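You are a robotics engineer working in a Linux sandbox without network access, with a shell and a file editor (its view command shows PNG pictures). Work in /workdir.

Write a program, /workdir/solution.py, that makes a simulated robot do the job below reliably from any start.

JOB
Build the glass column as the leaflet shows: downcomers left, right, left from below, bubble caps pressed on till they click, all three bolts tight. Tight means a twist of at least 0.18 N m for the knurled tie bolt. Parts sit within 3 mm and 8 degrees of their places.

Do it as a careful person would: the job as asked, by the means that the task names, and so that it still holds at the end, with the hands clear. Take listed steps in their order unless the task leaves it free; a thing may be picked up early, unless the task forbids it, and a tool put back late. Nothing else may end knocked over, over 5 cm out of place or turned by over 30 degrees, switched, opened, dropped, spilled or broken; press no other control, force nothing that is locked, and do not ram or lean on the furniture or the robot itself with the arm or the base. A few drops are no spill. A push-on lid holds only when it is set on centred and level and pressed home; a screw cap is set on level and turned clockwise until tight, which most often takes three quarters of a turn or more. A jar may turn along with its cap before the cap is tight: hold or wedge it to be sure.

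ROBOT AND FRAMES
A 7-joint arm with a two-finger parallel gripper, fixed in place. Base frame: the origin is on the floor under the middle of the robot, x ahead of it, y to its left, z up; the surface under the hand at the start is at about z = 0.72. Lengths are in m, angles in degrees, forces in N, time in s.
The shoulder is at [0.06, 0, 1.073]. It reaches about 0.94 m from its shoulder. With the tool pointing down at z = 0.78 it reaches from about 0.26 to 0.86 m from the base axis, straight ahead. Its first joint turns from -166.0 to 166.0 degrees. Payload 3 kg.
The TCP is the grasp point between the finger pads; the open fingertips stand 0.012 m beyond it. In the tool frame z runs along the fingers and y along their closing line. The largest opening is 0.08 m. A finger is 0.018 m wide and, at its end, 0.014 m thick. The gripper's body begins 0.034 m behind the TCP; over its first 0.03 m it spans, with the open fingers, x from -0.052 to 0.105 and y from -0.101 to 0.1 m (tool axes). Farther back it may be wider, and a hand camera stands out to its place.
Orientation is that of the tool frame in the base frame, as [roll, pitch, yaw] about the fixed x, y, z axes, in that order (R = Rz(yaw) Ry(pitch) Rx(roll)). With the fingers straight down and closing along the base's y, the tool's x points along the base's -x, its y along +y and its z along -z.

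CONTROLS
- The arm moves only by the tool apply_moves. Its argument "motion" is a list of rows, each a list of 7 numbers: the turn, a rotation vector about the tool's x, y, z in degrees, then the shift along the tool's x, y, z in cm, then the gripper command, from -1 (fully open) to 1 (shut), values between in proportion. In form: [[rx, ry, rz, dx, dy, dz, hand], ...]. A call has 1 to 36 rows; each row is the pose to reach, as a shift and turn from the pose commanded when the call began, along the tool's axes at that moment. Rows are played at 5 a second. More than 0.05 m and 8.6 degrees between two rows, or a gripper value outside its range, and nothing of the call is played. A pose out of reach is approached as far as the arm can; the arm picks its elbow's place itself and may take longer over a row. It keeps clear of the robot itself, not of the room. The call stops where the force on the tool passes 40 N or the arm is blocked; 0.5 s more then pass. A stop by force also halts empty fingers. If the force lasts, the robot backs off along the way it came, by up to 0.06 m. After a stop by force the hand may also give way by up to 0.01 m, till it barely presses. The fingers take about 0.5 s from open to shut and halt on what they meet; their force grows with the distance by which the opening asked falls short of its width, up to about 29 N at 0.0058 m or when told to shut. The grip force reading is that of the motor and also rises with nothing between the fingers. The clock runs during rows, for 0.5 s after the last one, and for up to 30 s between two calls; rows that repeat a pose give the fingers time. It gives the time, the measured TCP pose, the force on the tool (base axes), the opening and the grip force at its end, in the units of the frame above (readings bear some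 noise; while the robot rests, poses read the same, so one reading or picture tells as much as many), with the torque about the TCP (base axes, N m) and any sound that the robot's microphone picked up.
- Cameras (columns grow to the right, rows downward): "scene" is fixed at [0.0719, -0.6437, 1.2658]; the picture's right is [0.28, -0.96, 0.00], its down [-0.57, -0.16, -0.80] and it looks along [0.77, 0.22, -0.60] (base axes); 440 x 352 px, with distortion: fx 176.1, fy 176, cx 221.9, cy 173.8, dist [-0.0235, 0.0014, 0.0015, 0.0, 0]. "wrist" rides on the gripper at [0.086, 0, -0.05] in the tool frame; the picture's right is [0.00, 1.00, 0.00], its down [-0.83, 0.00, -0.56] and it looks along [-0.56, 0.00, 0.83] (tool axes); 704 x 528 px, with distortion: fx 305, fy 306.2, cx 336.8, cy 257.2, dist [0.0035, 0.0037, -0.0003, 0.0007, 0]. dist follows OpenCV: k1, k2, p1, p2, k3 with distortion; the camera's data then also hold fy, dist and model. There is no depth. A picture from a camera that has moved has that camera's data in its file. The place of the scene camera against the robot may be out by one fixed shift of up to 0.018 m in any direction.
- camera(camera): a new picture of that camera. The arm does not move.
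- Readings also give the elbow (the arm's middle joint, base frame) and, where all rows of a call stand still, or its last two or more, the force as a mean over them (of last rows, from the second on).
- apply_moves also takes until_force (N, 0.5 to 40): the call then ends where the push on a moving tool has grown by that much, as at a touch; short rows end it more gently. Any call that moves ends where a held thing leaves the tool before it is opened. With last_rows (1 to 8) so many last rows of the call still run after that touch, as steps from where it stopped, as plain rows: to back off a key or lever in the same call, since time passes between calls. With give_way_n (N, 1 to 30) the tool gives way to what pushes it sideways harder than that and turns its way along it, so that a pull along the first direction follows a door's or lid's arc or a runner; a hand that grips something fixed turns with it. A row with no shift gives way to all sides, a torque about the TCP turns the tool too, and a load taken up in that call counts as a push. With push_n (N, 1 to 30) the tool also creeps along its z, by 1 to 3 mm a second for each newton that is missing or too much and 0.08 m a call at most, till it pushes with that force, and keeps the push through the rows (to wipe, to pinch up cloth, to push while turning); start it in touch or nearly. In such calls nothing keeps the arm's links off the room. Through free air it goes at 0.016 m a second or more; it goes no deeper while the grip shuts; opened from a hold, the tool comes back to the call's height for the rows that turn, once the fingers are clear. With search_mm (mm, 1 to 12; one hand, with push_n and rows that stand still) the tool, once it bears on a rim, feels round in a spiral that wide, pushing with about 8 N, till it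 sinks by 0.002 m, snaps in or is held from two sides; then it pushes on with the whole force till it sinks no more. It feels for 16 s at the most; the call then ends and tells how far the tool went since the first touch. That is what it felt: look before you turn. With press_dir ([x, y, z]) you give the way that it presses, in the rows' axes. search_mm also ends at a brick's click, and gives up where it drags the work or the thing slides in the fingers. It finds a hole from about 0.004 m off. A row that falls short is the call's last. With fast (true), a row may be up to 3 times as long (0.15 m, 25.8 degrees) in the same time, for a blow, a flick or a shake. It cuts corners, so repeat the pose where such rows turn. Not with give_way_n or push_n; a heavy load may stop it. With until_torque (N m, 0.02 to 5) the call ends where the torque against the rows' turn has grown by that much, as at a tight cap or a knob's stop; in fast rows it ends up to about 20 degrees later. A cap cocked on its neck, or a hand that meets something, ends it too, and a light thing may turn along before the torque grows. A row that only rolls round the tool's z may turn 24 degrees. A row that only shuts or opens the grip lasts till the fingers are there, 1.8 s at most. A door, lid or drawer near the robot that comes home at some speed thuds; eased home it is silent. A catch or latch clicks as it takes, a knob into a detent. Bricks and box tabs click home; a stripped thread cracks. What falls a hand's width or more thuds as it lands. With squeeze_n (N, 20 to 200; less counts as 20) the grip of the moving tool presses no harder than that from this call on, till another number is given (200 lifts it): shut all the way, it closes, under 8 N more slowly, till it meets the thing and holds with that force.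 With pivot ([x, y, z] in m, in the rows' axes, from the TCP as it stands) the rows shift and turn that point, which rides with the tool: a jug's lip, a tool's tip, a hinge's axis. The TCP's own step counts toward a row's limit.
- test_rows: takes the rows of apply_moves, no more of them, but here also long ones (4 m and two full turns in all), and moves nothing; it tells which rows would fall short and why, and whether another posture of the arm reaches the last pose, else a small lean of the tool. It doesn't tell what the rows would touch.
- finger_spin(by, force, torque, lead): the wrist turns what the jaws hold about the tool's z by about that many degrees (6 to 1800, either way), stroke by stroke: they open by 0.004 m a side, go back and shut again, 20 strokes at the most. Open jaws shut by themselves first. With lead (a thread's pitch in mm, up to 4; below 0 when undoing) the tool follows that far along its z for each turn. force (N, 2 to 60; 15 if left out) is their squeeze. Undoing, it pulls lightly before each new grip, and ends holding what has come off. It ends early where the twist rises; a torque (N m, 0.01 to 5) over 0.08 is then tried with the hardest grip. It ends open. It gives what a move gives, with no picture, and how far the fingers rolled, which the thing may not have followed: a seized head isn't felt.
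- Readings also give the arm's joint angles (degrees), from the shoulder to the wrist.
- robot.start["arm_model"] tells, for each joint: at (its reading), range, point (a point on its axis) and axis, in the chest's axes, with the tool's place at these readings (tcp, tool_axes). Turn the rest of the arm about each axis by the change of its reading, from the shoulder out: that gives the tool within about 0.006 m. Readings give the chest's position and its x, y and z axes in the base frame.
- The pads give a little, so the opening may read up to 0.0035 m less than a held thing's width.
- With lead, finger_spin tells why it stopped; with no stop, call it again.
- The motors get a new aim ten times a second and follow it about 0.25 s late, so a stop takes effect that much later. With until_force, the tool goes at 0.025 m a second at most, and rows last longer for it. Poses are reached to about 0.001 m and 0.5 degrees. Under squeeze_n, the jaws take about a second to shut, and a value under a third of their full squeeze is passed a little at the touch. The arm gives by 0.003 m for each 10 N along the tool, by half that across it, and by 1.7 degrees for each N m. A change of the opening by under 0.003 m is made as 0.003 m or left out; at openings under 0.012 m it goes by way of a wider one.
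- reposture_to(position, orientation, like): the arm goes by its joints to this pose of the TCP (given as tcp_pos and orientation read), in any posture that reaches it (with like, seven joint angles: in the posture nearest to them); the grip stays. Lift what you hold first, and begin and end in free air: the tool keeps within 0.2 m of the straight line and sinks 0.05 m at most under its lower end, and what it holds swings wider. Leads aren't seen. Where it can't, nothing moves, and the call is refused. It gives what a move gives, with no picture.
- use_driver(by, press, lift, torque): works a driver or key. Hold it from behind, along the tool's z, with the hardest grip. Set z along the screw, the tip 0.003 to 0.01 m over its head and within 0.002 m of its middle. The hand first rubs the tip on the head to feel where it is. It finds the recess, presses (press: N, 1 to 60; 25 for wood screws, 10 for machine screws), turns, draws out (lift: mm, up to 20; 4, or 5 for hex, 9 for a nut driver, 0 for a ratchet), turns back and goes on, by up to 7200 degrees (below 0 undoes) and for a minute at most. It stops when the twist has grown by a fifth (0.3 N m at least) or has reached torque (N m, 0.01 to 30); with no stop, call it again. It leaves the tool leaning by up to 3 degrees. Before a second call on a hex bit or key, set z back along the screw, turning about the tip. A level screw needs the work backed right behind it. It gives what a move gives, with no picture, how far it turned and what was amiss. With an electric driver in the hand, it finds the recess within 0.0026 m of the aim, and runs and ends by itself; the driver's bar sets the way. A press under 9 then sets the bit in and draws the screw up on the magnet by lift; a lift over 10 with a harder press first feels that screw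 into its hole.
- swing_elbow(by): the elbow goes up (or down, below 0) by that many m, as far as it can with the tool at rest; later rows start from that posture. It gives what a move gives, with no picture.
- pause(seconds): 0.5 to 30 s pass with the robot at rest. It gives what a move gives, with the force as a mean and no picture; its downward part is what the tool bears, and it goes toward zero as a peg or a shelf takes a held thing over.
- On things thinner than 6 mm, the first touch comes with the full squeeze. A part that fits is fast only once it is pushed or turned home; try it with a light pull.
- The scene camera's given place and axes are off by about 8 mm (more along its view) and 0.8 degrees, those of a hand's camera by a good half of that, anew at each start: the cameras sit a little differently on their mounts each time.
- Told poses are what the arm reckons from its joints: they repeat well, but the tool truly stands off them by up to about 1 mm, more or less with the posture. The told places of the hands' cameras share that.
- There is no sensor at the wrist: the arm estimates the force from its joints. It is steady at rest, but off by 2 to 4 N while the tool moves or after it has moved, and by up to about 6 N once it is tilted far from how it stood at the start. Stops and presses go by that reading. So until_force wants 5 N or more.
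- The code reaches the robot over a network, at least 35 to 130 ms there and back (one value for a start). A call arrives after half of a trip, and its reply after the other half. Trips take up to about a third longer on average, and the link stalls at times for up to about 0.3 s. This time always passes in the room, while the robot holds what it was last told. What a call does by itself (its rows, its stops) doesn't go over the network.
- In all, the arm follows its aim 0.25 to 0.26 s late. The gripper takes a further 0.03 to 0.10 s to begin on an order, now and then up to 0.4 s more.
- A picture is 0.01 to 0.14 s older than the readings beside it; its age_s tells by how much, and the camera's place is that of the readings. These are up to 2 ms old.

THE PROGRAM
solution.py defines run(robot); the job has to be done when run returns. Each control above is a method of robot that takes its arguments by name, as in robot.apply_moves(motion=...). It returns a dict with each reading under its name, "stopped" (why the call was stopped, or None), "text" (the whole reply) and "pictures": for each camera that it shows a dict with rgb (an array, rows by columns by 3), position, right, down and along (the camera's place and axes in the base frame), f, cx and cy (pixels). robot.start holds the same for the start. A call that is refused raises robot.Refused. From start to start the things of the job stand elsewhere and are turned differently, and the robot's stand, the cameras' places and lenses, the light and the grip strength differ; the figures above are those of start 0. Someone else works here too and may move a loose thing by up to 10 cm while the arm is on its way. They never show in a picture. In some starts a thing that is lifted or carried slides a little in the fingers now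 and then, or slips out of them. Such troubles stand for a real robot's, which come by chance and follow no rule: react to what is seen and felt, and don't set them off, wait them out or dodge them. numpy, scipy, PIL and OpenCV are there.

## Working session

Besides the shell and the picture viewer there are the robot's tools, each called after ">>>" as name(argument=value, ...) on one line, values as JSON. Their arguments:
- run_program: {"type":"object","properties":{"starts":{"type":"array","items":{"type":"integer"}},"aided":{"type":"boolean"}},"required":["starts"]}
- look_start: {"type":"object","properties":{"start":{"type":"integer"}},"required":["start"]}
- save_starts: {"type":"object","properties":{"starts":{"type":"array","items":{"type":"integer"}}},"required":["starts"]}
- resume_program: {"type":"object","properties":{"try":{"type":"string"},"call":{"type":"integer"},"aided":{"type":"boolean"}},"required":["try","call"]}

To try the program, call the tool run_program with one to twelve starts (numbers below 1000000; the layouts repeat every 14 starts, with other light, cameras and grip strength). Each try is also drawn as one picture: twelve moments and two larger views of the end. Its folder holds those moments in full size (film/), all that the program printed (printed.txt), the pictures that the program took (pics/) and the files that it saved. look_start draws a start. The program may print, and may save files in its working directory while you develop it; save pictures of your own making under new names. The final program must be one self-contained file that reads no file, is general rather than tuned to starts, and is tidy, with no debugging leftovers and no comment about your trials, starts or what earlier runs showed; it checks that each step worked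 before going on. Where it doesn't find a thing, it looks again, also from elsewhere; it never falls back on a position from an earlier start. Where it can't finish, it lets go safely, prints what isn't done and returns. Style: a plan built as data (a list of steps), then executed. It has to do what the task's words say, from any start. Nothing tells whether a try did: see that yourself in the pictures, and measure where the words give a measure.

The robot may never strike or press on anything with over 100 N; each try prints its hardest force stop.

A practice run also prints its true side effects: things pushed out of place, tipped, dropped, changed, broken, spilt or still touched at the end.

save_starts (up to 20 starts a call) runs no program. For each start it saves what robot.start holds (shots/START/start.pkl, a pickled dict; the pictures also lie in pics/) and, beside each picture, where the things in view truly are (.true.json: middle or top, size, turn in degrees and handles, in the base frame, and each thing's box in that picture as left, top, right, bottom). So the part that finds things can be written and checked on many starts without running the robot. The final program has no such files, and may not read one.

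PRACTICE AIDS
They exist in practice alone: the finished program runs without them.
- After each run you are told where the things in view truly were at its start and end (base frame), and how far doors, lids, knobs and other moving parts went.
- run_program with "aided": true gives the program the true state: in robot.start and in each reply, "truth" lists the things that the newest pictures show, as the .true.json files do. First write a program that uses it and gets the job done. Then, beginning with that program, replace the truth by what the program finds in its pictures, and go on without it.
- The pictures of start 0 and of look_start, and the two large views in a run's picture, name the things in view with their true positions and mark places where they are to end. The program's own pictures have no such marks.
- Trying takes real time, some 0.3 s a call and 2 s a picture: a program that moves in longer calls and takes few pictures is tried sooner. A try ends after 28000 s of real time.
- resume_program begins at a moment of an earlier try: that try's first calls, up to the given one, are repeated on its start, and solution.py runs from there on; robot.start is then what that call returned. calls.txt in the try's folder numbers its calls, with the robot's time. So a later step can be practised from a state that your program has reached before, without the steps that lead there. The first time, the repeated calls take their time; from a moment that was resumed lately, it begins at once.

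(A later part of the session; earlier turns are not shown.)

```bash
cd /workdir; cat src/a_head.py src/b_kit.py
```

```text
"""Builds the bubble plate column with a fixed arm, a two-finger hand and its wrist camera."""
from collections import Counter
from dataclasses import dataclass, field, replace
from functools import cached_property
from itertools import product, takewhile

import cv2
import numpy as np
from scipy.spatial import cKDTree
from scipy.spatial.transform import Rotation

UP = np.array([0.0, 0.0, 1.0])
MM = 0.001


class Trouble(Exception):
    """A step did not work."""


def rot(vector):
    return Rotation.from_rotvec(vector, degrees=True).as_matrix()


def rotvec(matrix):
    return Rotation.from_matrix(matrix).as_rotvec(degrees=True)


def yawed(angle):
    return rot(UP * angle)


def toward(angle):
    return np.array([np.cos(np.radians(angle)), np.sin(np.radians(angle)), 0.0])


def bearing(vector):
    return float(np.degrees(np.arctan2(vector[1], vector[0])))


def wrap(angle, period=360.0):
    return (angle + period / 2) % period - period / 2


def norm(vector):
    return np.linalg.norm(vector, axis=-1)


def unit(vector):
    return vector / np.maximum(norm(vector), 1e-12)[..., None]


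def level(point, z=0.0):
    return np.array([point[0], point[1], z])


def angle_between(a, b):
    return float(np.degrees(np.arccos(np.clip(unit(a) @ unit(b), -1, 1))))
def turn_onto(a, b):
    """The smallest rotation that takes one direction to another."""
    return rot(unit(np.cross(a, b)) * angle_between(a, b))


def circle(radius, count):
    angles = np.linspace(0, 2 * np.pi, count, endpoint=False)
    return radius * np.stack([np.cos(angles), np.sin(angles), 0 * angles], -1)


class Placed:
    """Anything with an origin (at) and axes."""

    def point(self, x=0.0, y=0.0, z=0.0):
        return self.at + self.axes @ [x, y, z]

    def local(self, points):
        return (points - self.at) @ self.axes

    def spun(self, angle):
        return replace(self, axes=self.axes @ yawed(angle))

    def shifted(self, shift):
        return replace(self, at=self.at + shift)

    def raised(self, height):
        return self.shifted(UP * height)

    def turned(self, turn, pivot):
        return replace(self, at=pivot + turn @ (self.at - pivot), axes=turn @ self.axes)

    def seen_from(self, frame):
        return replace(self, at=frame.local(self.at), axes=frame.axes.T @ self.axes)

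    def carried_by(self, frame):
        return replace(self, at=frame.point(*self.at), axes=frame.axes @ self.axes)


@dataclass(eq=False)
class Pose(Placed):
    """The TCP and the tool's axes."""
    at: np.ndarray
    axes: np.ndarray


# ---------------------------------------------------------------- the kit

ANY, DARK, LIGHT, WARM, COOL = range(5)  # how the inside of an edge differs from its outside


@dataclass(eq=False)
class Shape:
    """A piece of the kit in mm, z up from its lowest point as it stands."""
    name: str
    drums: list                                 # solid: (inner radius, outer radius, from z, to z)
    rings: list = field(default_factory=list)   # round edges: (radius, z, cue[, x, y])
    sides: list = field(default_factory=list)   # flanks of cylinders: (radius, from z, to z, cue)
    lines: list = field(default_factory=list)   # straight edges, anticlockwise: (from, to, cue)
    face: tuple = ()                            # what catches the eye: (inner radius, outer radius, z, cue)
    grip: tuple = ()                            # where it is held: (width, z, the most that the hand may lean)
    period: float = 0.0                         # the turn after which it looks the same; 0 if round
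    upright: float = 1.5                        # the tilt below which pictures can't tell it from upright
    lying: float = 0.0                          # its tilt when it has fallen over
    clear: bool = False                         # its own body hides none of its edges

    @property
    def height(self):
        return max(drum[3] for drum in self.drums) * MM

    @property
    def radius(self):
        return max(drum[1] for drum in self.drums) * MM

    @cached_property
    def extent(self):
        """How far it reaches from its axis."""
        return norm(self.skin[:, :2]).max()

    @cached_property
    def skin(self):
        """Points (m) on its outside."""
        rims = [circle(outer, int(8 + 2 * outer)) + UP * z for _, outer, low, high in self.drums
                for z in np.linspace(low, high, 2 + int((high - low) / 12))]
        return np.vstack(rims + [np.linspace(start, end, 30) for start, end, _ in self.lines]) * MM


@dataclass(eq=False)
class Thing(Placed):
    """A shape somewhere, and the share of its edges that the pictures bore out."""
    shape: Shape
    at: np.ndarray
    axes: np.ndarray = field(default_factory=lambda: np.eye(3))
    score: float = 0.0

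    @property
    def skin(self):
        return self.at + self.shape.skin @ self.axes.T

    @property
    def top(self):
        return self.point(z=self.shape.height)

    @property
    def middle(self):
        return self.point(z=self.shape.height / 2)

    @property
    def tilt(self):
        return angle_between(self.axes[:, 2], UP)

    @property
    def fallen(self):
        return self.tilt > 40

    @property
    def yaw(self):
        return bearing(self.axes[:, 0])


TABLE = 0.72
BOARD = np.array([(-0.12, -0.42, -0.012), (0.18, 0.42, 0.0)])  # corners, from the middle of the foot
STEEL = [(-70, -85, 16), (80, -85, 16), (80, 85, 16), (-70, 85, 16)]
LOBES = circle(52, 3)
DOWNCOMER_OFFSET = 18

FOOT = Shape(
    "foot", drums=[(0, 35, 16, 20), (24.7, 26.6, 20, 25)], face=(0, 35, 20, WARM), period=360,
    rings=[(35, 20, WARM), (35, 16, WARM)],
    lines=[(STEEL[k - 1], STEEL[k], ANY) for k in range(4)])
GLASS = Shape(
    "glass", drums=[(27, 30, 0, 34)], face=(26, 31, 34, LIGHT), grip=(60, 19, 45), clear=True,
    rings=[(29.7, 33.8, LIGHT), (27.1, 33.8, DARK), (29.8, 1.1, LIGHT), (26.9, 1.1, DARK)])
PLATE = Shape(
    "plate", face=(0, 30, 8, WARM), grip=(12, 19.5, 15), period=360,
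    drums=[(24.9, 26.6, 0, 11), (24.7, 25.5, 11, 13), (24, 29.8, 5, 8), (0, 25, 5, 6), (0, 6, 6, 20.5), (0, 4.3, 20.5, 22)],
    rings=[(29.9, 8, WARM), (29.8, 5, WARM), (26.6, 8, COOL), (25, 8, WARM), (24.7, 13, WARM), (4.3, 22, DARK),
           (5.3, 8, ANY, DOWNCOMER_OFFSET, 0), (4.1, 6, COOL, DOWNCOMER_OFFSET, 0)])
DOWNCOMER = Shape(
    "downcomer", drums=[(0, 4, 0, 16), (0, 6, 16, 32)], face=(0, 6, 28, WARM), grip=(12, 28, 45), upright=3,
    rings=[(6, 32, ANY), (2.8, 32, DARK), (3.6, 0.4, WARM)], sides=[(6, 17, 31, WARM), (4, 2, 15, WARM)])
CAP = Shape(
    "cap", drums=[(6, 9.8, 0, 15), (0, 9, 15, 16.6), (0, 5, 16.6, 18)], face=(0, 10, 16, WARM), grip=(20, 12, 45), upright=12,
    rings=[(9.2, 16.6, WARM), (9.7, 0, WARM)], sides=[(9.9, 1, 15, WARM)])
FLANGE = Shape(
    "flange", drums=[(24.9, 26.6, 0, 5), (0, 37, 5, 10), (10.5, 13.5, 10, 34.5), (11.2, 12.3, 34.5, 36)],
    face=(0, 45, 10, WARM), grip=(27, 24, 30), period=120,
    rings=[(11.1, 36, ANY)] + [(4.5, 10, ANY, x, y) for x, y, _ in LOBES], sides=[(13.4, 11, 34, ANY)],
    lines=[tuple(lobe + 12 * toward(120 * k - 60) + UP * 10 for lobe in LOBES[[k - 1, k]]) + (ANY,) for k in range(3)])
BOLT = Shape(
    "bolt", drums=[(0, 3, 0, 166), (0, 12.7, 166, 178)], face=(0, 13, 176, DARK), grip=(26, 173, 45), upright=0.7,
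    rings=[(12.8, 177.7, DARK), (12.7, 166.5, DARK)], sides=[(12.9, 167, 177, DARK), (2.7, 4, 160, ANY)])
THERMOMETER = Shape(
    "thermometer", drums=[(0, 10, 0, 19), (0, 13, 19, 25), (0, 20.8, 25, 38)],
    face=(0, 17, 38, LIGHT), grip=(42, 30.5, 45), period=360, lying=65,
    rings=[(19, 38, LIGHT), (20.8, 37.5, ANY), (20.8, 25.3, ANY)], sides=[(20.9, 26, 37, ANY), (10, 2, 18, LIGHT)],
    lines=[((3, -0.7, 38), (13, -0.7, 38), DARK), ((13, 0.7, 38), (3, 0.7, 38), DARK)])

HOLDERS = {  # for each part: the drum of its holders, and their places on the board (m from the middle of the foot)
    PLATE: ((0, 16, 0, 12), [(-0.05, 0.17), (0.04, 0.17), (0.13, 0.17)]),
    FLANGE: ((0, 16, 0, 12), [(-0.005, -0.345)]),
    DOWNCOMER: ((4.5, 9, 0, 18), [(-0.045, -0.15), (-0.045, -0.205), (-0.045, -0.26)]),
    CAP: ((0, 5, 0, 6), [(0.015, -0.15), (0.015, -0.205), (0.015, -0.26)]),
    BOLT: ((3.5, 9, 0, 45), [(0.13, -0.16), (0.13, -0.245), (0.13, -0.33)]),
    THERMOMETER: ((10.5, 15, 0, 22), [(0.13, 0.0)])}


class Board:
    """The board that the kit comes on, placed by the foot as it first stands."""

    def __init__(self, foot):
        self.frame = foot
        self.holders_of = {part: [Thing(Shape("holder", [drum]), foot.point(x, y)) for x, y in places]
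                           for part, (drum, places) in HOLDERS.items()}
        self.holders = sum(self.holders_of.values(), [])
        self.leaflet = np.array([foot.point(0.2 + 0.18 * up, y, 0.27 * up - 0.012)
                                 for up in np.linspace(0, 1, 16) for y in np.linspace(0.08, 0.49, 20)])

    def ground(self, points):
        """The height of the board or the table under each point."""
        local = self.frame.local(points)[..., :2]
        return self.frame.at[2] + BOARD[0, 2] * ((local < BOARD[0, :2]) | (local > BOARD[1, :2])).any(-1)

    def lift(self, thing):
        """How far a thing is above the ground."""
        return float((thing.skin[:, 2] - self.ground(thing.skin)).min())

    def grid(self, step, beyond):
        x, y = np.meshgrid(*(np.arange(low - beyond, high + beyond, step) for low, high in BOARD.T[:2]))
        return self.frame.at + np.stack([x, y, 0 * x], -1) @ self.frame.axes.T
```

```bash
cd /workdir; cat src/c_view.py src/d_find.py
```

```text
# ---------------------------------------------------------------- pictures

def finger_boxes(opening):
    """The fingers as boxes (low corner, high corner) in the tool frame."""
    half = opening / 2
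    steps = [(0.009, half, half + 0.0155, -0.007, 0.012),
             (0.010, half + 0.007, half + 0.021, -0.018, -0.007),
             (0.011, half + 0.008, half + 0.027, -0.034, -0.018)]
    return ([[(-x, y0, z0), (x, y1, z1)] for x, y0, y1, z0, z1 in steps]
            + [[(-x, -y1, z0), (x, -y0, z1)] for x, y0, y1, z0, z1 in steps])


def corners(boxes):
    pick = np.array([[i, j, k] for i in (0, 1) for j in (0, 1) for k in (0, 1)])
    return np.array(boxes)[:, pick, np.arange(3)]


class View:
    """A picture of the wrist camera, whose mount is a shift (mm) and a turn (degrees) off its place (lens) on the tool."""

    def __init__(self, picture, lens, mount, pose, opening):
        self.picture, self.pose, self.opening = picture, pose, opening
        self.rgb = cv2.GaussianBlur(np.asarray(picture["rgb"], np.float32), (0, 0), 0.7)
        left, _, right = np.linalg.svd(np.array([picture["right"], picture["down"], picture["along"]]).T)
        self.told = pose.point(*lens), left @ right
        self.mount(mount)
        self.mask_hand()

    def mount(self, mount):
        self.eye = self.told[0] + self.told[1] @ mount[:3] * MM
        self.axes = self.told[1] @ rot(mount[3:])

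    def mask_hand(self):
        self.free = np.zeros(self.rgb.shape[:2], np.uint8)
        self.free[5:-5, 5:-5] = 1
        for box in corners(finger_boxes(self.opening) + [[(-0.02, -0.1, -0.05), (0.02, 0.1, -0.034)]]):
            outline = cv2.convexHull(self.project(self.pose.at + box @ self.pose.axes.T).astype(np.int32))
            cv2.fillConvexPoly(self.free, outline, 0)
            cv2.polylines(self.free, [outline], True, 0, 5)

    def project(self, points):
        """Pixel coordinates of base-frame points; what is behind the lens falls outside the picture."""
        picture, local = self.picture, (points - self.eye) @ self.axes
        depth = np.maximum(local[..., 2], 1e-6)
        x, y = np.clip(local[..., 0] / depth, -4, 4), np.clip(local[..., 1] / depth, -4, 4)
        k1, k2, p1, p2, k3 = picture.get("dist", (0, 0, 0, 0, 0))
        r = x * x + y * y
        gain = 1 + r * (k1 + r * (k2 + r * k3))
        column = picture["f"] * (x * gain + 2 * p1 * x * y + p2 * (r + 2 * x * x)) + picture["cx"]
        row = picture.get("fy", picture["f"]) * (y * gain + p1 * (r + 2 * y * y) + 2 * p2 * x * y) + picture["cy"]
        return np.stack([column, row], -1) - 0.5

    @staticmethod
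    def read(image, pixels, method=cv2.INTER_LINEAR):
        flat = pixels.reshape(-1, 2).astype(np.float32)
        padded = np.resize(flat, (len(flat) // 1024 + 1, 1024, 2))
        values = cv2.remap(image, padded, None, method).reshape(-1, *image.shape[2:])
        return values[:len(flat)].reshape(*pixels.shape[:-1], *image.shape[2:])

    def colour(self, points):
        return self.read(self.rgb, self.project(points))

    def shows(self, points):
        return self.read(self.free, self.project(points), cv2.INTER_NEAREST) > 0


def warmth(rgb):
    return (rgb[..., 0] - rgb[..., 2]) / (rgb.mean(-1) + 10)


def inside(shape, points, margin=0.15):
    """Which points (mm, in the shape's frame) lie in its body."""
    radius, z = np.hypot(points[..., 0], points[..., 1]), points[..., 2]
    return np.any([(radius > (inner + margin if inner else -1)) & (radius < outer - margin)
                   & (z > low - 0.01) & (z < high - 0.01) for inner, outer, low, high in shape.drums], 0)


def outline(thing, view, others=()):
    """The edges of a thing that a view shows: points (m, its own frame), tangents, outward directions, cues."""
    shape, eye = thing.shape, (view.eye - thing.at) @ thing.axes / MM
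    edges = []
    for radius, z, cue, *centre in shape.rings:
        out = circle(1, int(16 + 2 * radius))
        edges.append((out * radius + [*(centre or (0, 0)), z], np.cross(UP, out), out, cue))
    for radius, low, high, cue in shape.sides:
        if norm(eye[:2]) > 2 * radius:
            for sign in (-1, 1):
                out = toward(bearing(eye) + sign * np.degrees(np.arccos(radius / norm(eye[:2]))))
                edges.append((out * radius + np.linspace(UP * low, UP * high, int(5 + (high - low) / 5)), UP, out, cue))
    for start, end, cue in shape.lines:
        along = unit(np.subtract(end, start))
        count = int(np.clip(norm(np.subtract(end, start)) / 3, 12, 32))
        edges.append((np.linspace(start, end, count)[1:-1], along, np.cross(along, UP), cue))
    points, tangents, outs = (np.vstack([np.broadcast_to(edge[k], edge[0].shape) for edge in edges]) for k in range(3))
    cues = np.concatenate([np.full(len(edge[0]), edge[3]) for edge in edges])
    rays = points[:, None] + unit(eye - points)[:, None] * np.geomspace(0.6, 70, 36)[:, None]
    seen = view.shows(thing.at + points * MM @ thing.axes.T)
    for other in (thing, *others):
        if not other.shape.clear and norm(other.middle - thing.middle) < 0.06 + thing.shape.height / 2:
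            seen &= ~inside(other.shape, ((thing.at - other.at) / MM + rays @ thing.axes.T) @ other.axes).any(1)
    return points[seen] * MM, tangents[seen], outs[seen], cues[seen]


def edge_pixels(thing, view, points, tangents, outs):
    """Where edges fall in the picture, and their outward normals there."""
    pixels, ahead, beyond = (view.project(thing.at + (points + 1e-4 * step) @ thing.axes.T) for step in (0, tangents, outs))
    normals = unit(ahead - pixels)[:, ::-1] * [1, -1]
    return pixels, normals * np.where(((beyond - pixels) * normals).sum(1) < 0, -1, 1)[:, None]


def edge_profiles(view, pixels, normals, cues, reach):
    """Along each normal, in half pixels: the strength of an edge there, and whether it is of the expected kind."""
    offsets = np.arange(-2 * np.ceil(reach) - 4, 2 * np.ceil(reach) + 5) / 2
    rgb = view.read(view.rgb, pixels[:, None] + offsets[:, None] * normals[:, None], cv2.INTER_CUBIC)
    strength = norm(rgb[:, 4:-2] - rgb[:, 2:-4])
    lighter = (rgb[:, 2:-4] - rgb[:, 4:-2]).sum(-1)
    warmer = warmth(rgb[:, :-6]) - warmth(rgb[:, 6:])
    fitting = np.choose(cues[:, None], [True, lighter < 0, lighter > 0, warmer > 0.07, warmer < -0.07])
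    return offsets[3:-3], strength, fitting


def nearest_edges(view, pixels, normals, cues, reach):
    """How far along each normal the picture has the edge; nan where it has none."""
    offsets, strength, fitting = edge_profiles(view, pixels, normals, cues, reach)
    before, here, after = strength[:, :-2], strength[:, 1:-1], strength[:, 2:]
    peaks = (here >= after) & (here > before) & (here > 4) & fitting[:, 1:-1]
    merit = peaks * np.sqrt(here) * np.exp(-(offsets[1:-1] / reach) ** 2)
    best = np.arange(len(pixels)), merit.argmax(1)
    fraction = (before[best] - after[best]) / np.minimum(before[best] - 2 * here[best] + after[best], -1e-6) / 4
    return np.where(merit[best] > 0, offsets[1:-1][best[1]] + fraction, np.nan)


def adjust(views, pose_of, spread, reaches=(3, 2, 2), start=None, others=()):
    """Fits the parameters of pose_of (prior: zero, give or take spread) to the edges in the views.

    Returns them and the thing, scored by the share of its edges that the pictures bear out.
    """
    spread = np.array(spread, float)
    values = np.zeros(len(spread)) if start is None else np.array(start, float)
    free, score = np.flatnonzero(spread), 0.0
    for reach in reaches:
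        slopes, misses = [], []
        for view in views:
            thing = pose_of(values)
            points, tangents, outs, cues = outline(thing, view, others)
            if len(points) < 8:
                continue
            pixels, normals = edge_pixels(thing, view, points, tangents, outs)
            grain = max(1.0, view.picture["f"] * 0.55 * MM / norm(thing.top - view.eye))
            misses.append(nearest_edges(view, pixels, normals, cues, reach * grain) / grain)
            columns = []
            for nudge in np.eye(len(values))[free] * 0.01:
                moved = pose_of(values + nudge)
                columns.append(((view.project(moved.at + points @ moved.axes.T) - pixels) * normals).sum(1) / 0.01)
            slopes.append(np.transpose(columns) / grain)
        if not misses:
            break
        slopes, misses = np.vstack(slopes), np.concatenate(misses)
        found, misses, step = ~np.isnan(misses), np.nan_to_num(misses), np.zeros(len(free))
        for _ in range(8):
            weighted = slopes.T * found / (1 + ((misses - slopes @ step) / (reach / 4)) ** 2)
            step = np.linalg.solve(weighted @ slopes + np.diag(spread[free] ** -2),
                                   weighted @ misses - values[free] / spread[free] ** 2)
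        values[free] += step
        score = float(np.mean(found & (abs(misses - slopes @ step) < 1.0)))
    return values, replace(pose_of(values), score=score)


def best_shift(views, thing, directions, span, others=()):
    """The shift (mm along two directions, up to span) at which a thing's edges match the pictures best."""
    steps = np.linspace(-span, span, 2 * int(np.clip(span * 2, 6, 25)) + 1)
    shifts = np.stack(np.meshgrid(steps, steps), -1).reshape(-1, 2)
    merit = np.zeros(len(shifts))
    for view in views:
        points, tangents, outs, cues = outline(thing, view, others)
        if len(points) < 8:
            continue
        pixels, normals = edge_pixels(thing, view, points, tangents, outs)
        moved = view.project(thing.at + points @ thing.axes.T + (shifts * MM @ directions)[:, None])
        along = ((moved - pixels) * normals).sum(-1)
        offsets, strength, fitting = edge_profiles(view, pixels, normals, cues, abs(along).max() + 1)
        strength = (strength * fitting)[np.arange(len(points)), np.rint((along - offsets[0]) * 2).astype(int)]
        merit += (strength / (strength + 15)).sum(1)
    return shifts[np.argmax(merit - 1e-6 * norm(shifts))]


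def best_turn(views, thing, reach, others=()):
    """A thing turned about its own axis to where its holes, corners or marks match the pictures best."""
    marks = replace(thing.shape, rings=[ring for ring in thing.shape.rings if ring[3:]], sides=[])

    def merit(angle):
        turned, total = replace(thing.spun(angle), shape=marks), 0.0
        for view in views:
            points, tangents, outs, cues = outline(turned, view, others)
            if len(points):
                _, strength, fitting = edge_profiles(view, *edge_pixels(turned, view, points, tangents, outs), cues, reach)
                strength = np.minimum((strength * fitting).max(1), np.median((strength * fitting).max(1)))
                total += ((strength - 5) / (strength + 15)).sum()
        return total

    return thing.spun(max(np.arange(0, thing.shape.period, 4), key=merit, default=0))


def displaced(thing, frame, pivot, change):
    """A thing shifted (mm) along and turned (degrees) about the axes of a frame at a pivot."""
    return thing.turned(rot(frame @ change[3:]), pivot).shifted(frame @ change[:3] * MM)


def locate(views, thing, spread, span=0, frame=np.eye(3), pivot=None, others=()):
    """Refines a thing's pose; spread tells how far it may be off in shift (mm) and turn (degrees)."""
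    pivot = thing.at if pivot is None else pivot
    start = np.zeros(6)
    if span:
        loosest = np.argsort(spread[:3])[1:]
        start[loosest] = best_shift(views, thing, frame.T[loosest], span, others)
    return adjust(views, lambda change: displaced(thing, frame, pivot, change), spread, start=start, others=others)[1]


def calibrate(views, foot):
    """The camera's mount and the foot's pose that best explain several views of the foot."""
    def pose_of(values):
        for view in views:
            view.mount(values[:6])
        return displaced(foot, np.eye(3), foot.at, values[6:])

    values, foot = adjust(views, pose_of, [5, 5, 5, 0.6, 0.6, 0.6, 8, 8, 2, 0, 0, 3], (24, 18, 12, 8, 5, 3, 2, 2))
    return values[:6], foot
# ---------------------------------------------------------------- finding things

CELL = 0.0015
SEEN = 0.47  # the share of its edges that a thing has to show


def steepness(view, points, covers=()):
    """How steeply a view looks down on points; 0 where it doesn't show them or one of the covers is in the way."""
    free = view.free.copy()
    for cover in covers:
        cv2.fillConvexPoly(free, cv2.convexHull(view.project(cover).astype(np.int32)), 0)
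    return view.read(cv2.erode(free, None), view.project(points), cv2.INTER_NEAREST) * unit(view.eye - points)[..., 2]


def spots(views, grid, face, count, covers=()):
    """The points of a level grid around which the pictures look most like a face."""
    inner, outer, _, cue = face
    steep, rgb = np.zeros(grid.shape[:2]), np.zeros(grid.shape, np.float32)
    for view in views:
        here = steepness(view, grid, covers)
        rgb[here > steep] = view.colour(grid)[here > steep]
        steep = np.maximum(steep, here)
    lightness, shown = np.log(rgb.mean(-1) + 10), (steep > 0).astype(np.float32)
    tone = {WARM: warmth(rgb) + 0.4 * lightness, LIGHT: lightness, DARK: -lightness}[cue]
    band = max(4, (outer - inner) / 3)
    half = int((outer + band) * MM / CELL)
    x, y = np.mgrid[-half:half + 1, -half:half + 1] * CELL / MM
    off = np.maximum(inner - np.hypot(x, y), np.hypot(x, y) - outer)

    def contrast(quarter):
        masks = [(quarter & zone) / (quarter & zone).sum() for zone in (off <= 0, (off > 0) & (off <= band))]
        shares = [cv2.filter2D(shown, -1, mask) for mask in masks]
        means = [cv2.filter2D(tone * shown, -1, mask) / np.maximum(share, 0.1) for mask, share in zip(masks, shares)]
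        return (means[0] - means[1]) * (np.minimum(*shares) > 0.3)

    merit = np.sort([contrast((x * sx >= 0) & (y * sy >= 0)) for sx in (-1, 1) for sy in (-1, 1)], 0)[:3].mean(0)
    peaks = (merit > 0.02) & (merit == cv2.dilate(merit, np.ones((half * 4 // 3 | 1,) * 2)))
    return list(grid[peaks][np.argsort(-merit[peaks])[:count]])


def views_of(views, point, count=3):
    """The views that show a point, the steepest first."""
    steep = [steepness(view, point + circle(0.012, 6)).min() for view in views]
    return [views[k] for k in np.argsort(steep)[::-1][:count] if steep[k] > 0]


def recognise(views, thing, others=()):
    """Fits a rough guess to the views: across the first one, then along its line of sight, then freely."""
    thing = locate(views[:1], thing, [5, 5, 0, 0, 0, 0], 6 + thing.shape.radius / MM / 4, others=others)
    if len(views) > 1:
        sight = unit(views[0].eye - thing.middle)
        directions = np.array([sight, 0.1 * unit(np.cross(sight, views[1].eye - thing.middle))])
        thing = thing.shifted(best_shift(views, thing, directions, 18, others) * MM @ directions)
    for _ in range(2):
        thing = locate(views, thing, [5, 5, 5, 3, 3, 3], pivot=thing.middle, others=others)
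    return thing


def plain(shape):
    """A shape without the edges that depend on how it is turned."""
    return replace(shape, rings=[ring for ring in shape.rings if not ring[3:]], lines=[])


def standing_at(views, shape, spot, others=()):
    guess = locate(views[:1], Thing(plain(shape), spot - UP * shape.face[2] * MM), [5, 5, 0, 0, 0, 0], 8, others=others)
    guess = replace(guess, shape=shape)
    return recognise(views, best_turn(views[:1], guess, 2), others) if guess.score > 0.2 else guess


def tilted_at(views, board, shape, spot, tilt, others=()):
    guesses = []
    for angle in range(0, 360, 20):
        axes = yawed(angle) @ rot([0, tilt, 0])
        guess = Thing(plain(shape), spot - axes[:, 2] * shape.height * 0.7, axes)
        guess = guess.shifted(-UP * board.lift(guess))
        guesses.append(locate(views[:2], guess, [5, 5, 3, 3, 3, 8], 25, pivot=guess.middle, others=others))
    return replace(recognise(views, max(guesses, key=lambda guess: guess.score), others), shape=shape)


def find(views, board, shape, count, known):
    """Up to count things of a shape that the views show on or near the board, apart from the known ones."""
    own = board.holders_of.get(shape, [])
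    foreign = [holder for holder in board.holders if holder not in own]
    others, found = board.holders + known, []

    def vacant(point):
        return all(norm((point - thing.middle)[:2]) > thing.shape.radius + 0.003 for thing in known + found + foreign)

    def accept(things):
        for thing in sorted(things, key=lambda thing: -thing.score):
            if len(found) < count and thing.score > SEEN and -0.006 < board.lift(thing) < 0.024 and vacant(thing.middle):
                found.append(thing)

    covers = [board.leaflet] + [thing.skin for thing in known + foreign if not thing.shape.clear]
    rise = UP * shape.face[2] * MM
    places = spots(views, board.grid(CELL, 0.13) + rise, shape.face, 3 * count + 4, covers) + [holder.at + rise for holder in own]
    places = [(spot, near) for spot in places if vacant(spot) and (near := views_of(views, spot))]
    accept([standing_at(near, shape, spot, others) for spot, near in places])
    for tilt in filter(None, (shape.lying, 18)):
        for spot, near in [place for place in places if vacant(place[0])][:4]:
            if len(found) < count:
                accept([tilted_at(near, board, shape, spot, tilt, others)])
    return found


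def find_foot(view):
    """The foot as one view shows it, with its front toward the robot, or None."""
    x, y = np.meshgrid(np.arange(0, 1.0, CELL), np.arange(-0.9, 0.9, CELL))
    grid = np.stack([x, y, 0 * x + TABLE - BOARD[0, 2] + FOOT.face[2] * MM], -1)
    feet = [standing_at([view], FOOT, spot) for spot in spots([view], grid, FOOT.face, 8)]
    foot = max(feet, key=lambda foot: foot.score, default=None)
    if foot and foot.score > SEEN:
        return replace(foot, axes=yawed(bearing(foot.at) + wrap(foot.yaw - bearing(foot.at), 180)))
    return None
```

```bash
cd /workdir; cat src/e_arm.py src/f_plan.py
```

```text
# ---------------------------------------------------------------- the arm

WIDE, SHUT = 0.08, 0.0
TOUCH = 8  # N
UPPER_ARM, FOREARM = 0.3266, 0.3928


def attitude(heading, lean=0.0):
    """Tool axes with the camera looking along a heading, and the fingers leaning that way from straight down."""
    return yawed(heading) @ rot([0, -lean, 0]) @ np.diag([-1.0, 1.0, -1.0])


class Arm:
    """Moves the tool and keeps track of where it was told to go (aim) and where it is (pose)."""

    def __init__(self, robot):
        self.robot, self.opening, self.heard = robot, WIDE, ""
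        self.lens, self.mount = None, np.zeros(6)
        self.note(robot.start)
        self.aim = self.pose
        self.shoulder = np.array(robot.start["chest position"]) + [0.06, 0, 0]

    def note(self, reply):
        self.pose = Pose(np.array(reply["tcp_pos"]), Rotation.from_euler("xyz", reply["orientation"], degrees=True).as_matrix())
        self.force, self.moment, self.width = np.array(reply["wrist_force"]), np.array(reply["moment"]), reply["width"]
        self.joints, self.heard = reply["joint angles"], self.heard + str(reply.get("heard", ""))

    def look(self):
        picture = self.robot.camera(camera="wrist")["pictures"]["wrist"]
        if self.lens is None:
            self.lens = self.pose.local(np.array(picture["position"]))
        return View(picture, self.lens, self.mount, self.pose, self.width)

    def roll(self, pose):
        """How far the last joint is from the middle of its range in a pose."""
        return wrap(bearing(pose.axes[:, 1]) - bearing(pose.at - self.shoulder) - 135)

    def wrist(self, pose):
        """The wrist's place in a pose, and its axle, which points to the left."""
        back = pose.point(z=-0.207)
        axle = unit(np.cross(back - self.shoulder, pose.axes[:, 2]))
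        return back - 0.088 * np.cross(pose.axes[:, 2], axle), axle

    def stretch(self, pose):
        """The share of the arm's full length that a pose needs."""
        return norm(self.wrist(pose)[0] - self.shoulder) / (UPPER_ARM + FOREARM)

    def forearm(self, pose):
        """The direction in which the forearm leaves the wrist."""
        wrist, axle = self.wrist(pose)
        span = norm(self.shoulder - wrist)
        rise = np.arccos(min((span ** 2 + FOREARM ** 2 - UPPER_ARM ** 2) / (2 * span * FOREARM), 1))
        return rot(axle * (np.degrees(rise) + 12)) @ unit(self.shoulder - wrist)

    def bend(self, pose):
        """The angle of the wrist's middle joint; below zero, the hand is bent back."""
        forearm, back = self.forearm(pose), -pose.axes[:, 2]
        return np.degrees(np.arctan2(np.cross(forearm, back) @ self.wrist(pose)[1], forearm @ back))

    def reaches(self, pose):
        return 0.36 < self.stretch(pose) < 0.992 and abs(self.roll(pose)) < 150 and self.bend(pose) > -18

    def lifted(self, pose, height):
        """A pose moved up to a height, or as near to it as the arm reaches."""
        rises = np.linspace(height - pose.at[2], 0, 20)
        return pose.raised(next((rise for rise in rises if self.stretch(pose.raised(rise)) < 0.993), 0))

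    def between(self, start, end, step=0.04, turn=8.0):
        """Poses along a straight line, rolling the way that the last joint allows."""
        swing = self.roll(end) - self.roll(start) + wrap(bearing(end.at - self.shoulder) - bearing(start.at - self.shoulder))
        rest = rotvec((yawed(swing) @ start.axes).T @ end.axes)
        count = int(max(norm(end.at - start.at) / step, norm(UP * swing + start.axes @ rest) / turn)) + 1
        return [Pose(start.at + share * (end.at - start.at), yawed(share * swing) @ start.axes @ rot(share * rest))
                for share in np.arange(1, count + 1) / count]

    def play(self, poses, **options):
        """Goes through poses, one a row. Tells whether it got to the last."""
        while poses:
            steps = [pose.seen_from(self.aim) for pose in poses[:36]]
            steps = list(takewhile(lambda step: norm(rotvec(step.axes)) < 150, steps))
            rows = [[*rotvec(step.axes), *step.at * 100, 1 - 2 * self.opening / WIDE] for step in steps]
            reply = self.robot.apply_moves(motion=np.array(rows).tolist(), **options)
            self.note(reply)
            start, end, poses = self.aim, poses[len(rows) - 1], poses[len(rows):]
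            if reply["stopped"] or any("out of reach" in remark for remark in reply):
                way = unit(end.at - start.at)
                on_line = Pose(start.at + way * (way @ (self.pose.at - start.at)), start.axes)
                straight = norm(on_line.at - self.pose.at) < 0.002 and norm(rotvec(start.axes.T @ end.axes)) < 0.2
                self.aim = on_line if straight and "line" in str(reply["stopped"]) else self.pose
                return False
            trust = 0.3 if norm(end.at - start.at) > 0.02 and "until_force" not in options else 0.0
            self.aim = Pose(end.at + trust * (self.pose.at - end.at), end.axes @ rot(trust * rotvec(end.axes.T @ self.pose.axes)))
        return True

    def go(self, *waypoints, step=0.04):
        """Moves through free air."""
        poses = []
        for start, end in zip((self.aim, *waypoints), waypoints):
            if norm(end.at - start.at) > 1e-4 or norm(rotvec(start.axes.T @ end.axes)) > 0.05:
                poses += self.between(start, end, step) + [end]
        if not self.play(poses):
            raise Trouble("the arm was stopped on its way")

    def feel(self, end, step=0.002, force=TOUCH):
        """Moves slowly, until it touches something. Tells whether it got there."""
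        return self.play(self.between(self.aim, end, step) + [end], until_force=force)

    def come_down(self, pose, tip):
        """Comes down to a pose, and again with a corrected aim while a tip that rides with the tool is off its mark."""
        self.go(pose)
        for _ in range(2):
            if norm(level(self.pose.point(*tip) - pose.point(*tip))) > 0.0006:
                self.aim = self.pose
                self.go(pose.raised(0.008), pose)

    def raise_elbow(self):
        """Brings the elbow back over the line from the shoulder to the hand, which points down in free air."""
        if max(abs(self.joints[2]), abs(self.joints[4])) > 10:
            like = [bearing(self.aim.at - self.shoulder), 0, 0, 115, 0, self.bend(self.aim), -45 - self.roll(self.aim)]
            angles = Rotation.from_matrix(self.aim.axes).as_euler("xyz", degrees=True)
            self.note(self.robot.reposture_to(position=self.aim.at.tolist(), orientation=angles.tolist(), like=list(map(float, like))))
            self.aim = self.pose

    def grip(self, opening, **options):
        self.opening = min(opening, WIDE)
        self.play([self.aim] * 2, **options)

    def relax(self, pushed_from):
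        """Takes back the push that has built up since the force read pushed_from."""
        if self.force[2] - pushed_from[2] > 3 and self.pose.at[2] - self.aim.at[2] > 0.0007:
            self.play([self.aim.raised(self.pose.at[2] - self.aim.at[2])] * 2)


# ---------------------------------------------------------------- room for the hand

PAD = 0.007  # from the TCP to where the pads bear on a part
HAND = [[(-0.025, -0.104, -0.105), (0.025, 0.104, -0.031)],   # boxes in the tool frame: body,
        [(-0.035, -0.06, -0.105), (0.035, 0.06, -0.031)],
        [(-0.055, -0.02, -0.083), (-0.03, 0.02, -0.042)],     # bracket,
        [(0.03, -0.019, -0.088), (0.111, 0.019, -0.043)],     # camera,
        [(-0.033, -0.093, -0.153), (0.033, 0.0, -0.105)],     # plug
        [(-0.048, -0.025, -0.28), (0.048, 0.025, -0.105)],    # and wrist
        [(-0.04, -0.046, -0.28), (0.04, 0.046, -0.105)]]
GIRTH = 0.06  # the radius of the forearm and of the housing to the left of the wrist
LEANS = sorted(range(-45, 46, 5), key=abs)


def open_for(shape):
    return min(shape.grip[0] * MM + 0.01, WIDE)


class Room:
    """The things that the hand has to keep clear of, each as if it reached down to the table."""

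    def __init__(self, arm, board, things):
        self.arm, self.board = arm, board
        points = np.vstack([board.leaflet] + [thing.skin for thing in board.holders + things])
        points = points[np.argsort(-points[:, 2])]
        self.tops = points[np.unique(np.rint(points[:, :2] / 0.002), axis=0, return_index=True)[1]]
        points = np.vstack([self.tops - UP * drop for drop in np.arange(0, 0.3, 0.02)])
        self.points = points[points[:, 2] > board.frame.at[2]]

    def gaps(self, pose, opening, held=None, below=0.02):
        """The distances of the near points and of the ground from the hand, what it holds and the forearm."""
        boxes = np.array(finger_boxes(opening) + HAND)
        lowest = pose.at + corners(boxes).reshape(-1, 3) @ pose.axes.T
        local = pose.local(self.points)
        local = local[(norm(local[:, :2]) < 0.14) & (self.points[:, 2] > lowest[:, 2].min() - below)]
        gaps = [norm(np.maximum(np.maximum(boxes[:, :1] - local, local - boxes[:, 1:]), 0)).min(0)]
        wrist, axle = self.arm.wrist(pose)
        housing = np.linspace(wrist, wrist + 0.09 * axle, 4)
        forearm = np.vstack([housing + self.arm.forearm(pose) * up for up in (0, 0.06, 0.12)] + [pose.point(z=-0.207) + 0.03 * axle])
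        tall = self.tops[self.tops[:, 2] > forearm[:, 2].min() - 0.1]
        gaps += [lowest[:, 2] - self.board.ground(lowest), norm(tall - forearm[:, None]).min(0) - GIRTH]
        if held:
            local, shape = held.carried_by(pose).local(self.points), held.shape
            gaps.append(np.maximum(norm(local[:, :2]) - shape.extent, abs(local[:, 2] - shape.height / 2) - shape.height / 2))
        return np.concatenate(gaps)

    def clear(self, poses, opening, held=None, margin=0.01):
        return all(self.gaps(pose, opening, held).min() > margin for pose in poses)

    def route(self, start, end, opening, held=None):
        """Waypoints straight up, across at the lowest safe height, and straight down."""
        near = norm((end.at - start.at)[:2]) < 0.01
        over = [start, end]
        for height in max(start.at[2], end.at[2]) + np.arange(0, 0.4, 0.015):
            over = [self.arm.lifted(pose, height) for pose in over]
            if self.clear(self.arm.between(*over, 0.012, 6), opening, held, 0.004 if near else 0.012):
                return [*over, end]
        raise Trouble("there is no clear way for the hand")

    def grasp(self, thing, angle, lean, deep=False):
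        """The tool's pose to hold a thing; unless deep, the fingertips get no lower on it as they lean."""
        dip = 0.005 * (np.cos(np.radians(lean)) - 1) + 0.009 * abs(np.sin(np.radians(lean)))
        axes = thing.axes @ attitude(angle, lean)
        pose = Pose(thing.point(z=thing.shape.grip[1] * MM + (0 if deep else dip)) - PAD * axes[:, 2], axes)
        tips = pose.at + corners(finger_boxes(open_for(thing.shape))).reshape(-1, 3) @ axes.T
        return pose.raised(np.clip(self.board.ground(thing.top) + 0.002 - tips[:, 2].min(), 0, 0.006))

    def cost(self, pose, opening):
        """How awkward a pose is; infinite where the hand can't be."""
        if not self.arm.reaches(pose) or pose.axes[2, 2] > -0.6:
            return np.inf
        gaps = self.gaps(pose, opening, below=0.001)
        strain = 60 * max(self.arm.stretch(pose) - 0.97, 0) + 10 * abs(pose.axes[2, 1]) + abs(self.arm.roll(pose)) / 2000
        if gaps.min() < 0.001:
            return np.inf
        return np.log1p(np.exp(2 - gaps / 0.003).sum()) + (0.002 / gaps.min()) ** 2 + strain

    def transfer(self, thing, goal):
        """The best way to take a thing and put it at a goal: (cost, pose to take it, pose to put it)."""
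        shape, best = thing.shape, (np.inf, None, None)
        first = bearing(-UP @ thing.axes) if thing.tilt > 10 else 0
        period = 1 if thing.fallen or not shape.period else shape.period
        leans = [lean + np.copysign(45, lean) for lean in LEANS[::-1]] if goal.fallen else LEANS
        for step, lean in product((15, 5), leans):
            penalty, angles = abs(abs(lean) - goal.tilt) / 8, np.arange(0, 360, step)
            if abs(lean) > shape.grip[2] + goal.tilt or penalty > best[0] or (step == 5 and best[0] < 7):
                continue
            takes, puts = ([self.grasp(place, first + angle, lean, thing.fallen) for angle in angles] for place in (thing, goal))
            costs = [np.array([self.cost(pose, open_for(shape)) for pose in poses]) for poses in (takes, puts)]
            rolls = [np.array([self.arm.roll(pose) for pose in poses]) for poses in (takes, puts)]
            swing = abs(rolls[0] - self.arm.roll(self.arm.aim))[:, None] + 1.5 * abs(rolls[0][:, None] - rolls[1])
            total = np.where((angles[:, None] - angles) % period == 0, costs[0][:, None] + costs[1] + swing / 2000 + penalty, np.inf)
            take, put = np.unravel_index(total.argmin(), total.shape)
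            if total[take, put] < best[0]:
                best = total[take, put], takes[take], puts[put]
        return best

    def second_view(self, first, opening):
        """A pose near the first from which the camera sees the same place from another direction."""
        ahead, aside = -unit(level(first.axes[:, 0])), unit(level(first.axes[:, 1]))
        for shift in (0.07 * ahead, 0.06 * aside, -0.06 * aside, 0.035 * ahead, -0.05 * ahead):
            pose = first.shifted(shift + 0.02 * UP)
            if self.arm.reaches(pose) and self.clear(self.arm.between(first, pose, 0.012), opening, margin=0.004):
                return pose
        return first.raised(0.1)

    def free_places(self, thing):
        """Places within easy reach where a thing can stand by itself, the nearest first."""
        grid = self.board.grid(0.02, 0.1).reshape(-1, 3)
        around = self.board.ground(grid[:, None] + circle(thing.shape.extent + 0.01, 8))
        grid[:, 2] = around[:, 0]
        grid = grid[(np.ptp(around, axis=1) == 0) & (norm((grid - self.arm.shoulder)[:, :2]) < 0.68)]
        grid = grid[cKDTree(self.tops[:, :2]).query(grid[:, :2])[0] > thing.shape.extent + 0.04]
        return [Thing(thing.shape, place) for place in grid[np.argsort(norm(grid - thing.at))]]

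    def pull(self, glass):
        """Where the shut fingers start and end, inside a far glass, to slide it nearer."""
        outward, best = bearing(glass.at - self.arm.shoulder), (np.inf, None, None)
        near = cKDTree(self.tops[self.tops[:, 2] < glass.top[2] + 0.02, :2])
        for veer, length, axes in product((0, -20, 20, -40, 40), (0.09, 0.06, 0.04),
                                          (attitude(outward, 33), attitude(outward + 180, -33))):
            way = -toward(outward + veer)
            path = glass.at + np.linspace(0.3, 1, 8)[:, None] * length * way
            start = Pose(glass.top + 0.002 * UP - 0.012 * toward(outward), axes)
            end = start.shifted(way * (length + 0.005))
            free = near.query(path[:, :2])[0].min() - glass.shape.radius
            overhang = np.mean(self.board.ground(path[-1] + circle(glass.shape.radius, 12)) < glass.at[2] - 0.006)
            cost = (self.cost(start, SHUT) + self.cost(end, SHUT) + abs(veer) / 40 - 30 * length + 10 * overhang
                    + (0.02 / free if free > 0.004 else np.inf))
            if cost < best[0]:
                best = cost, start, end
        return best[1:]
```

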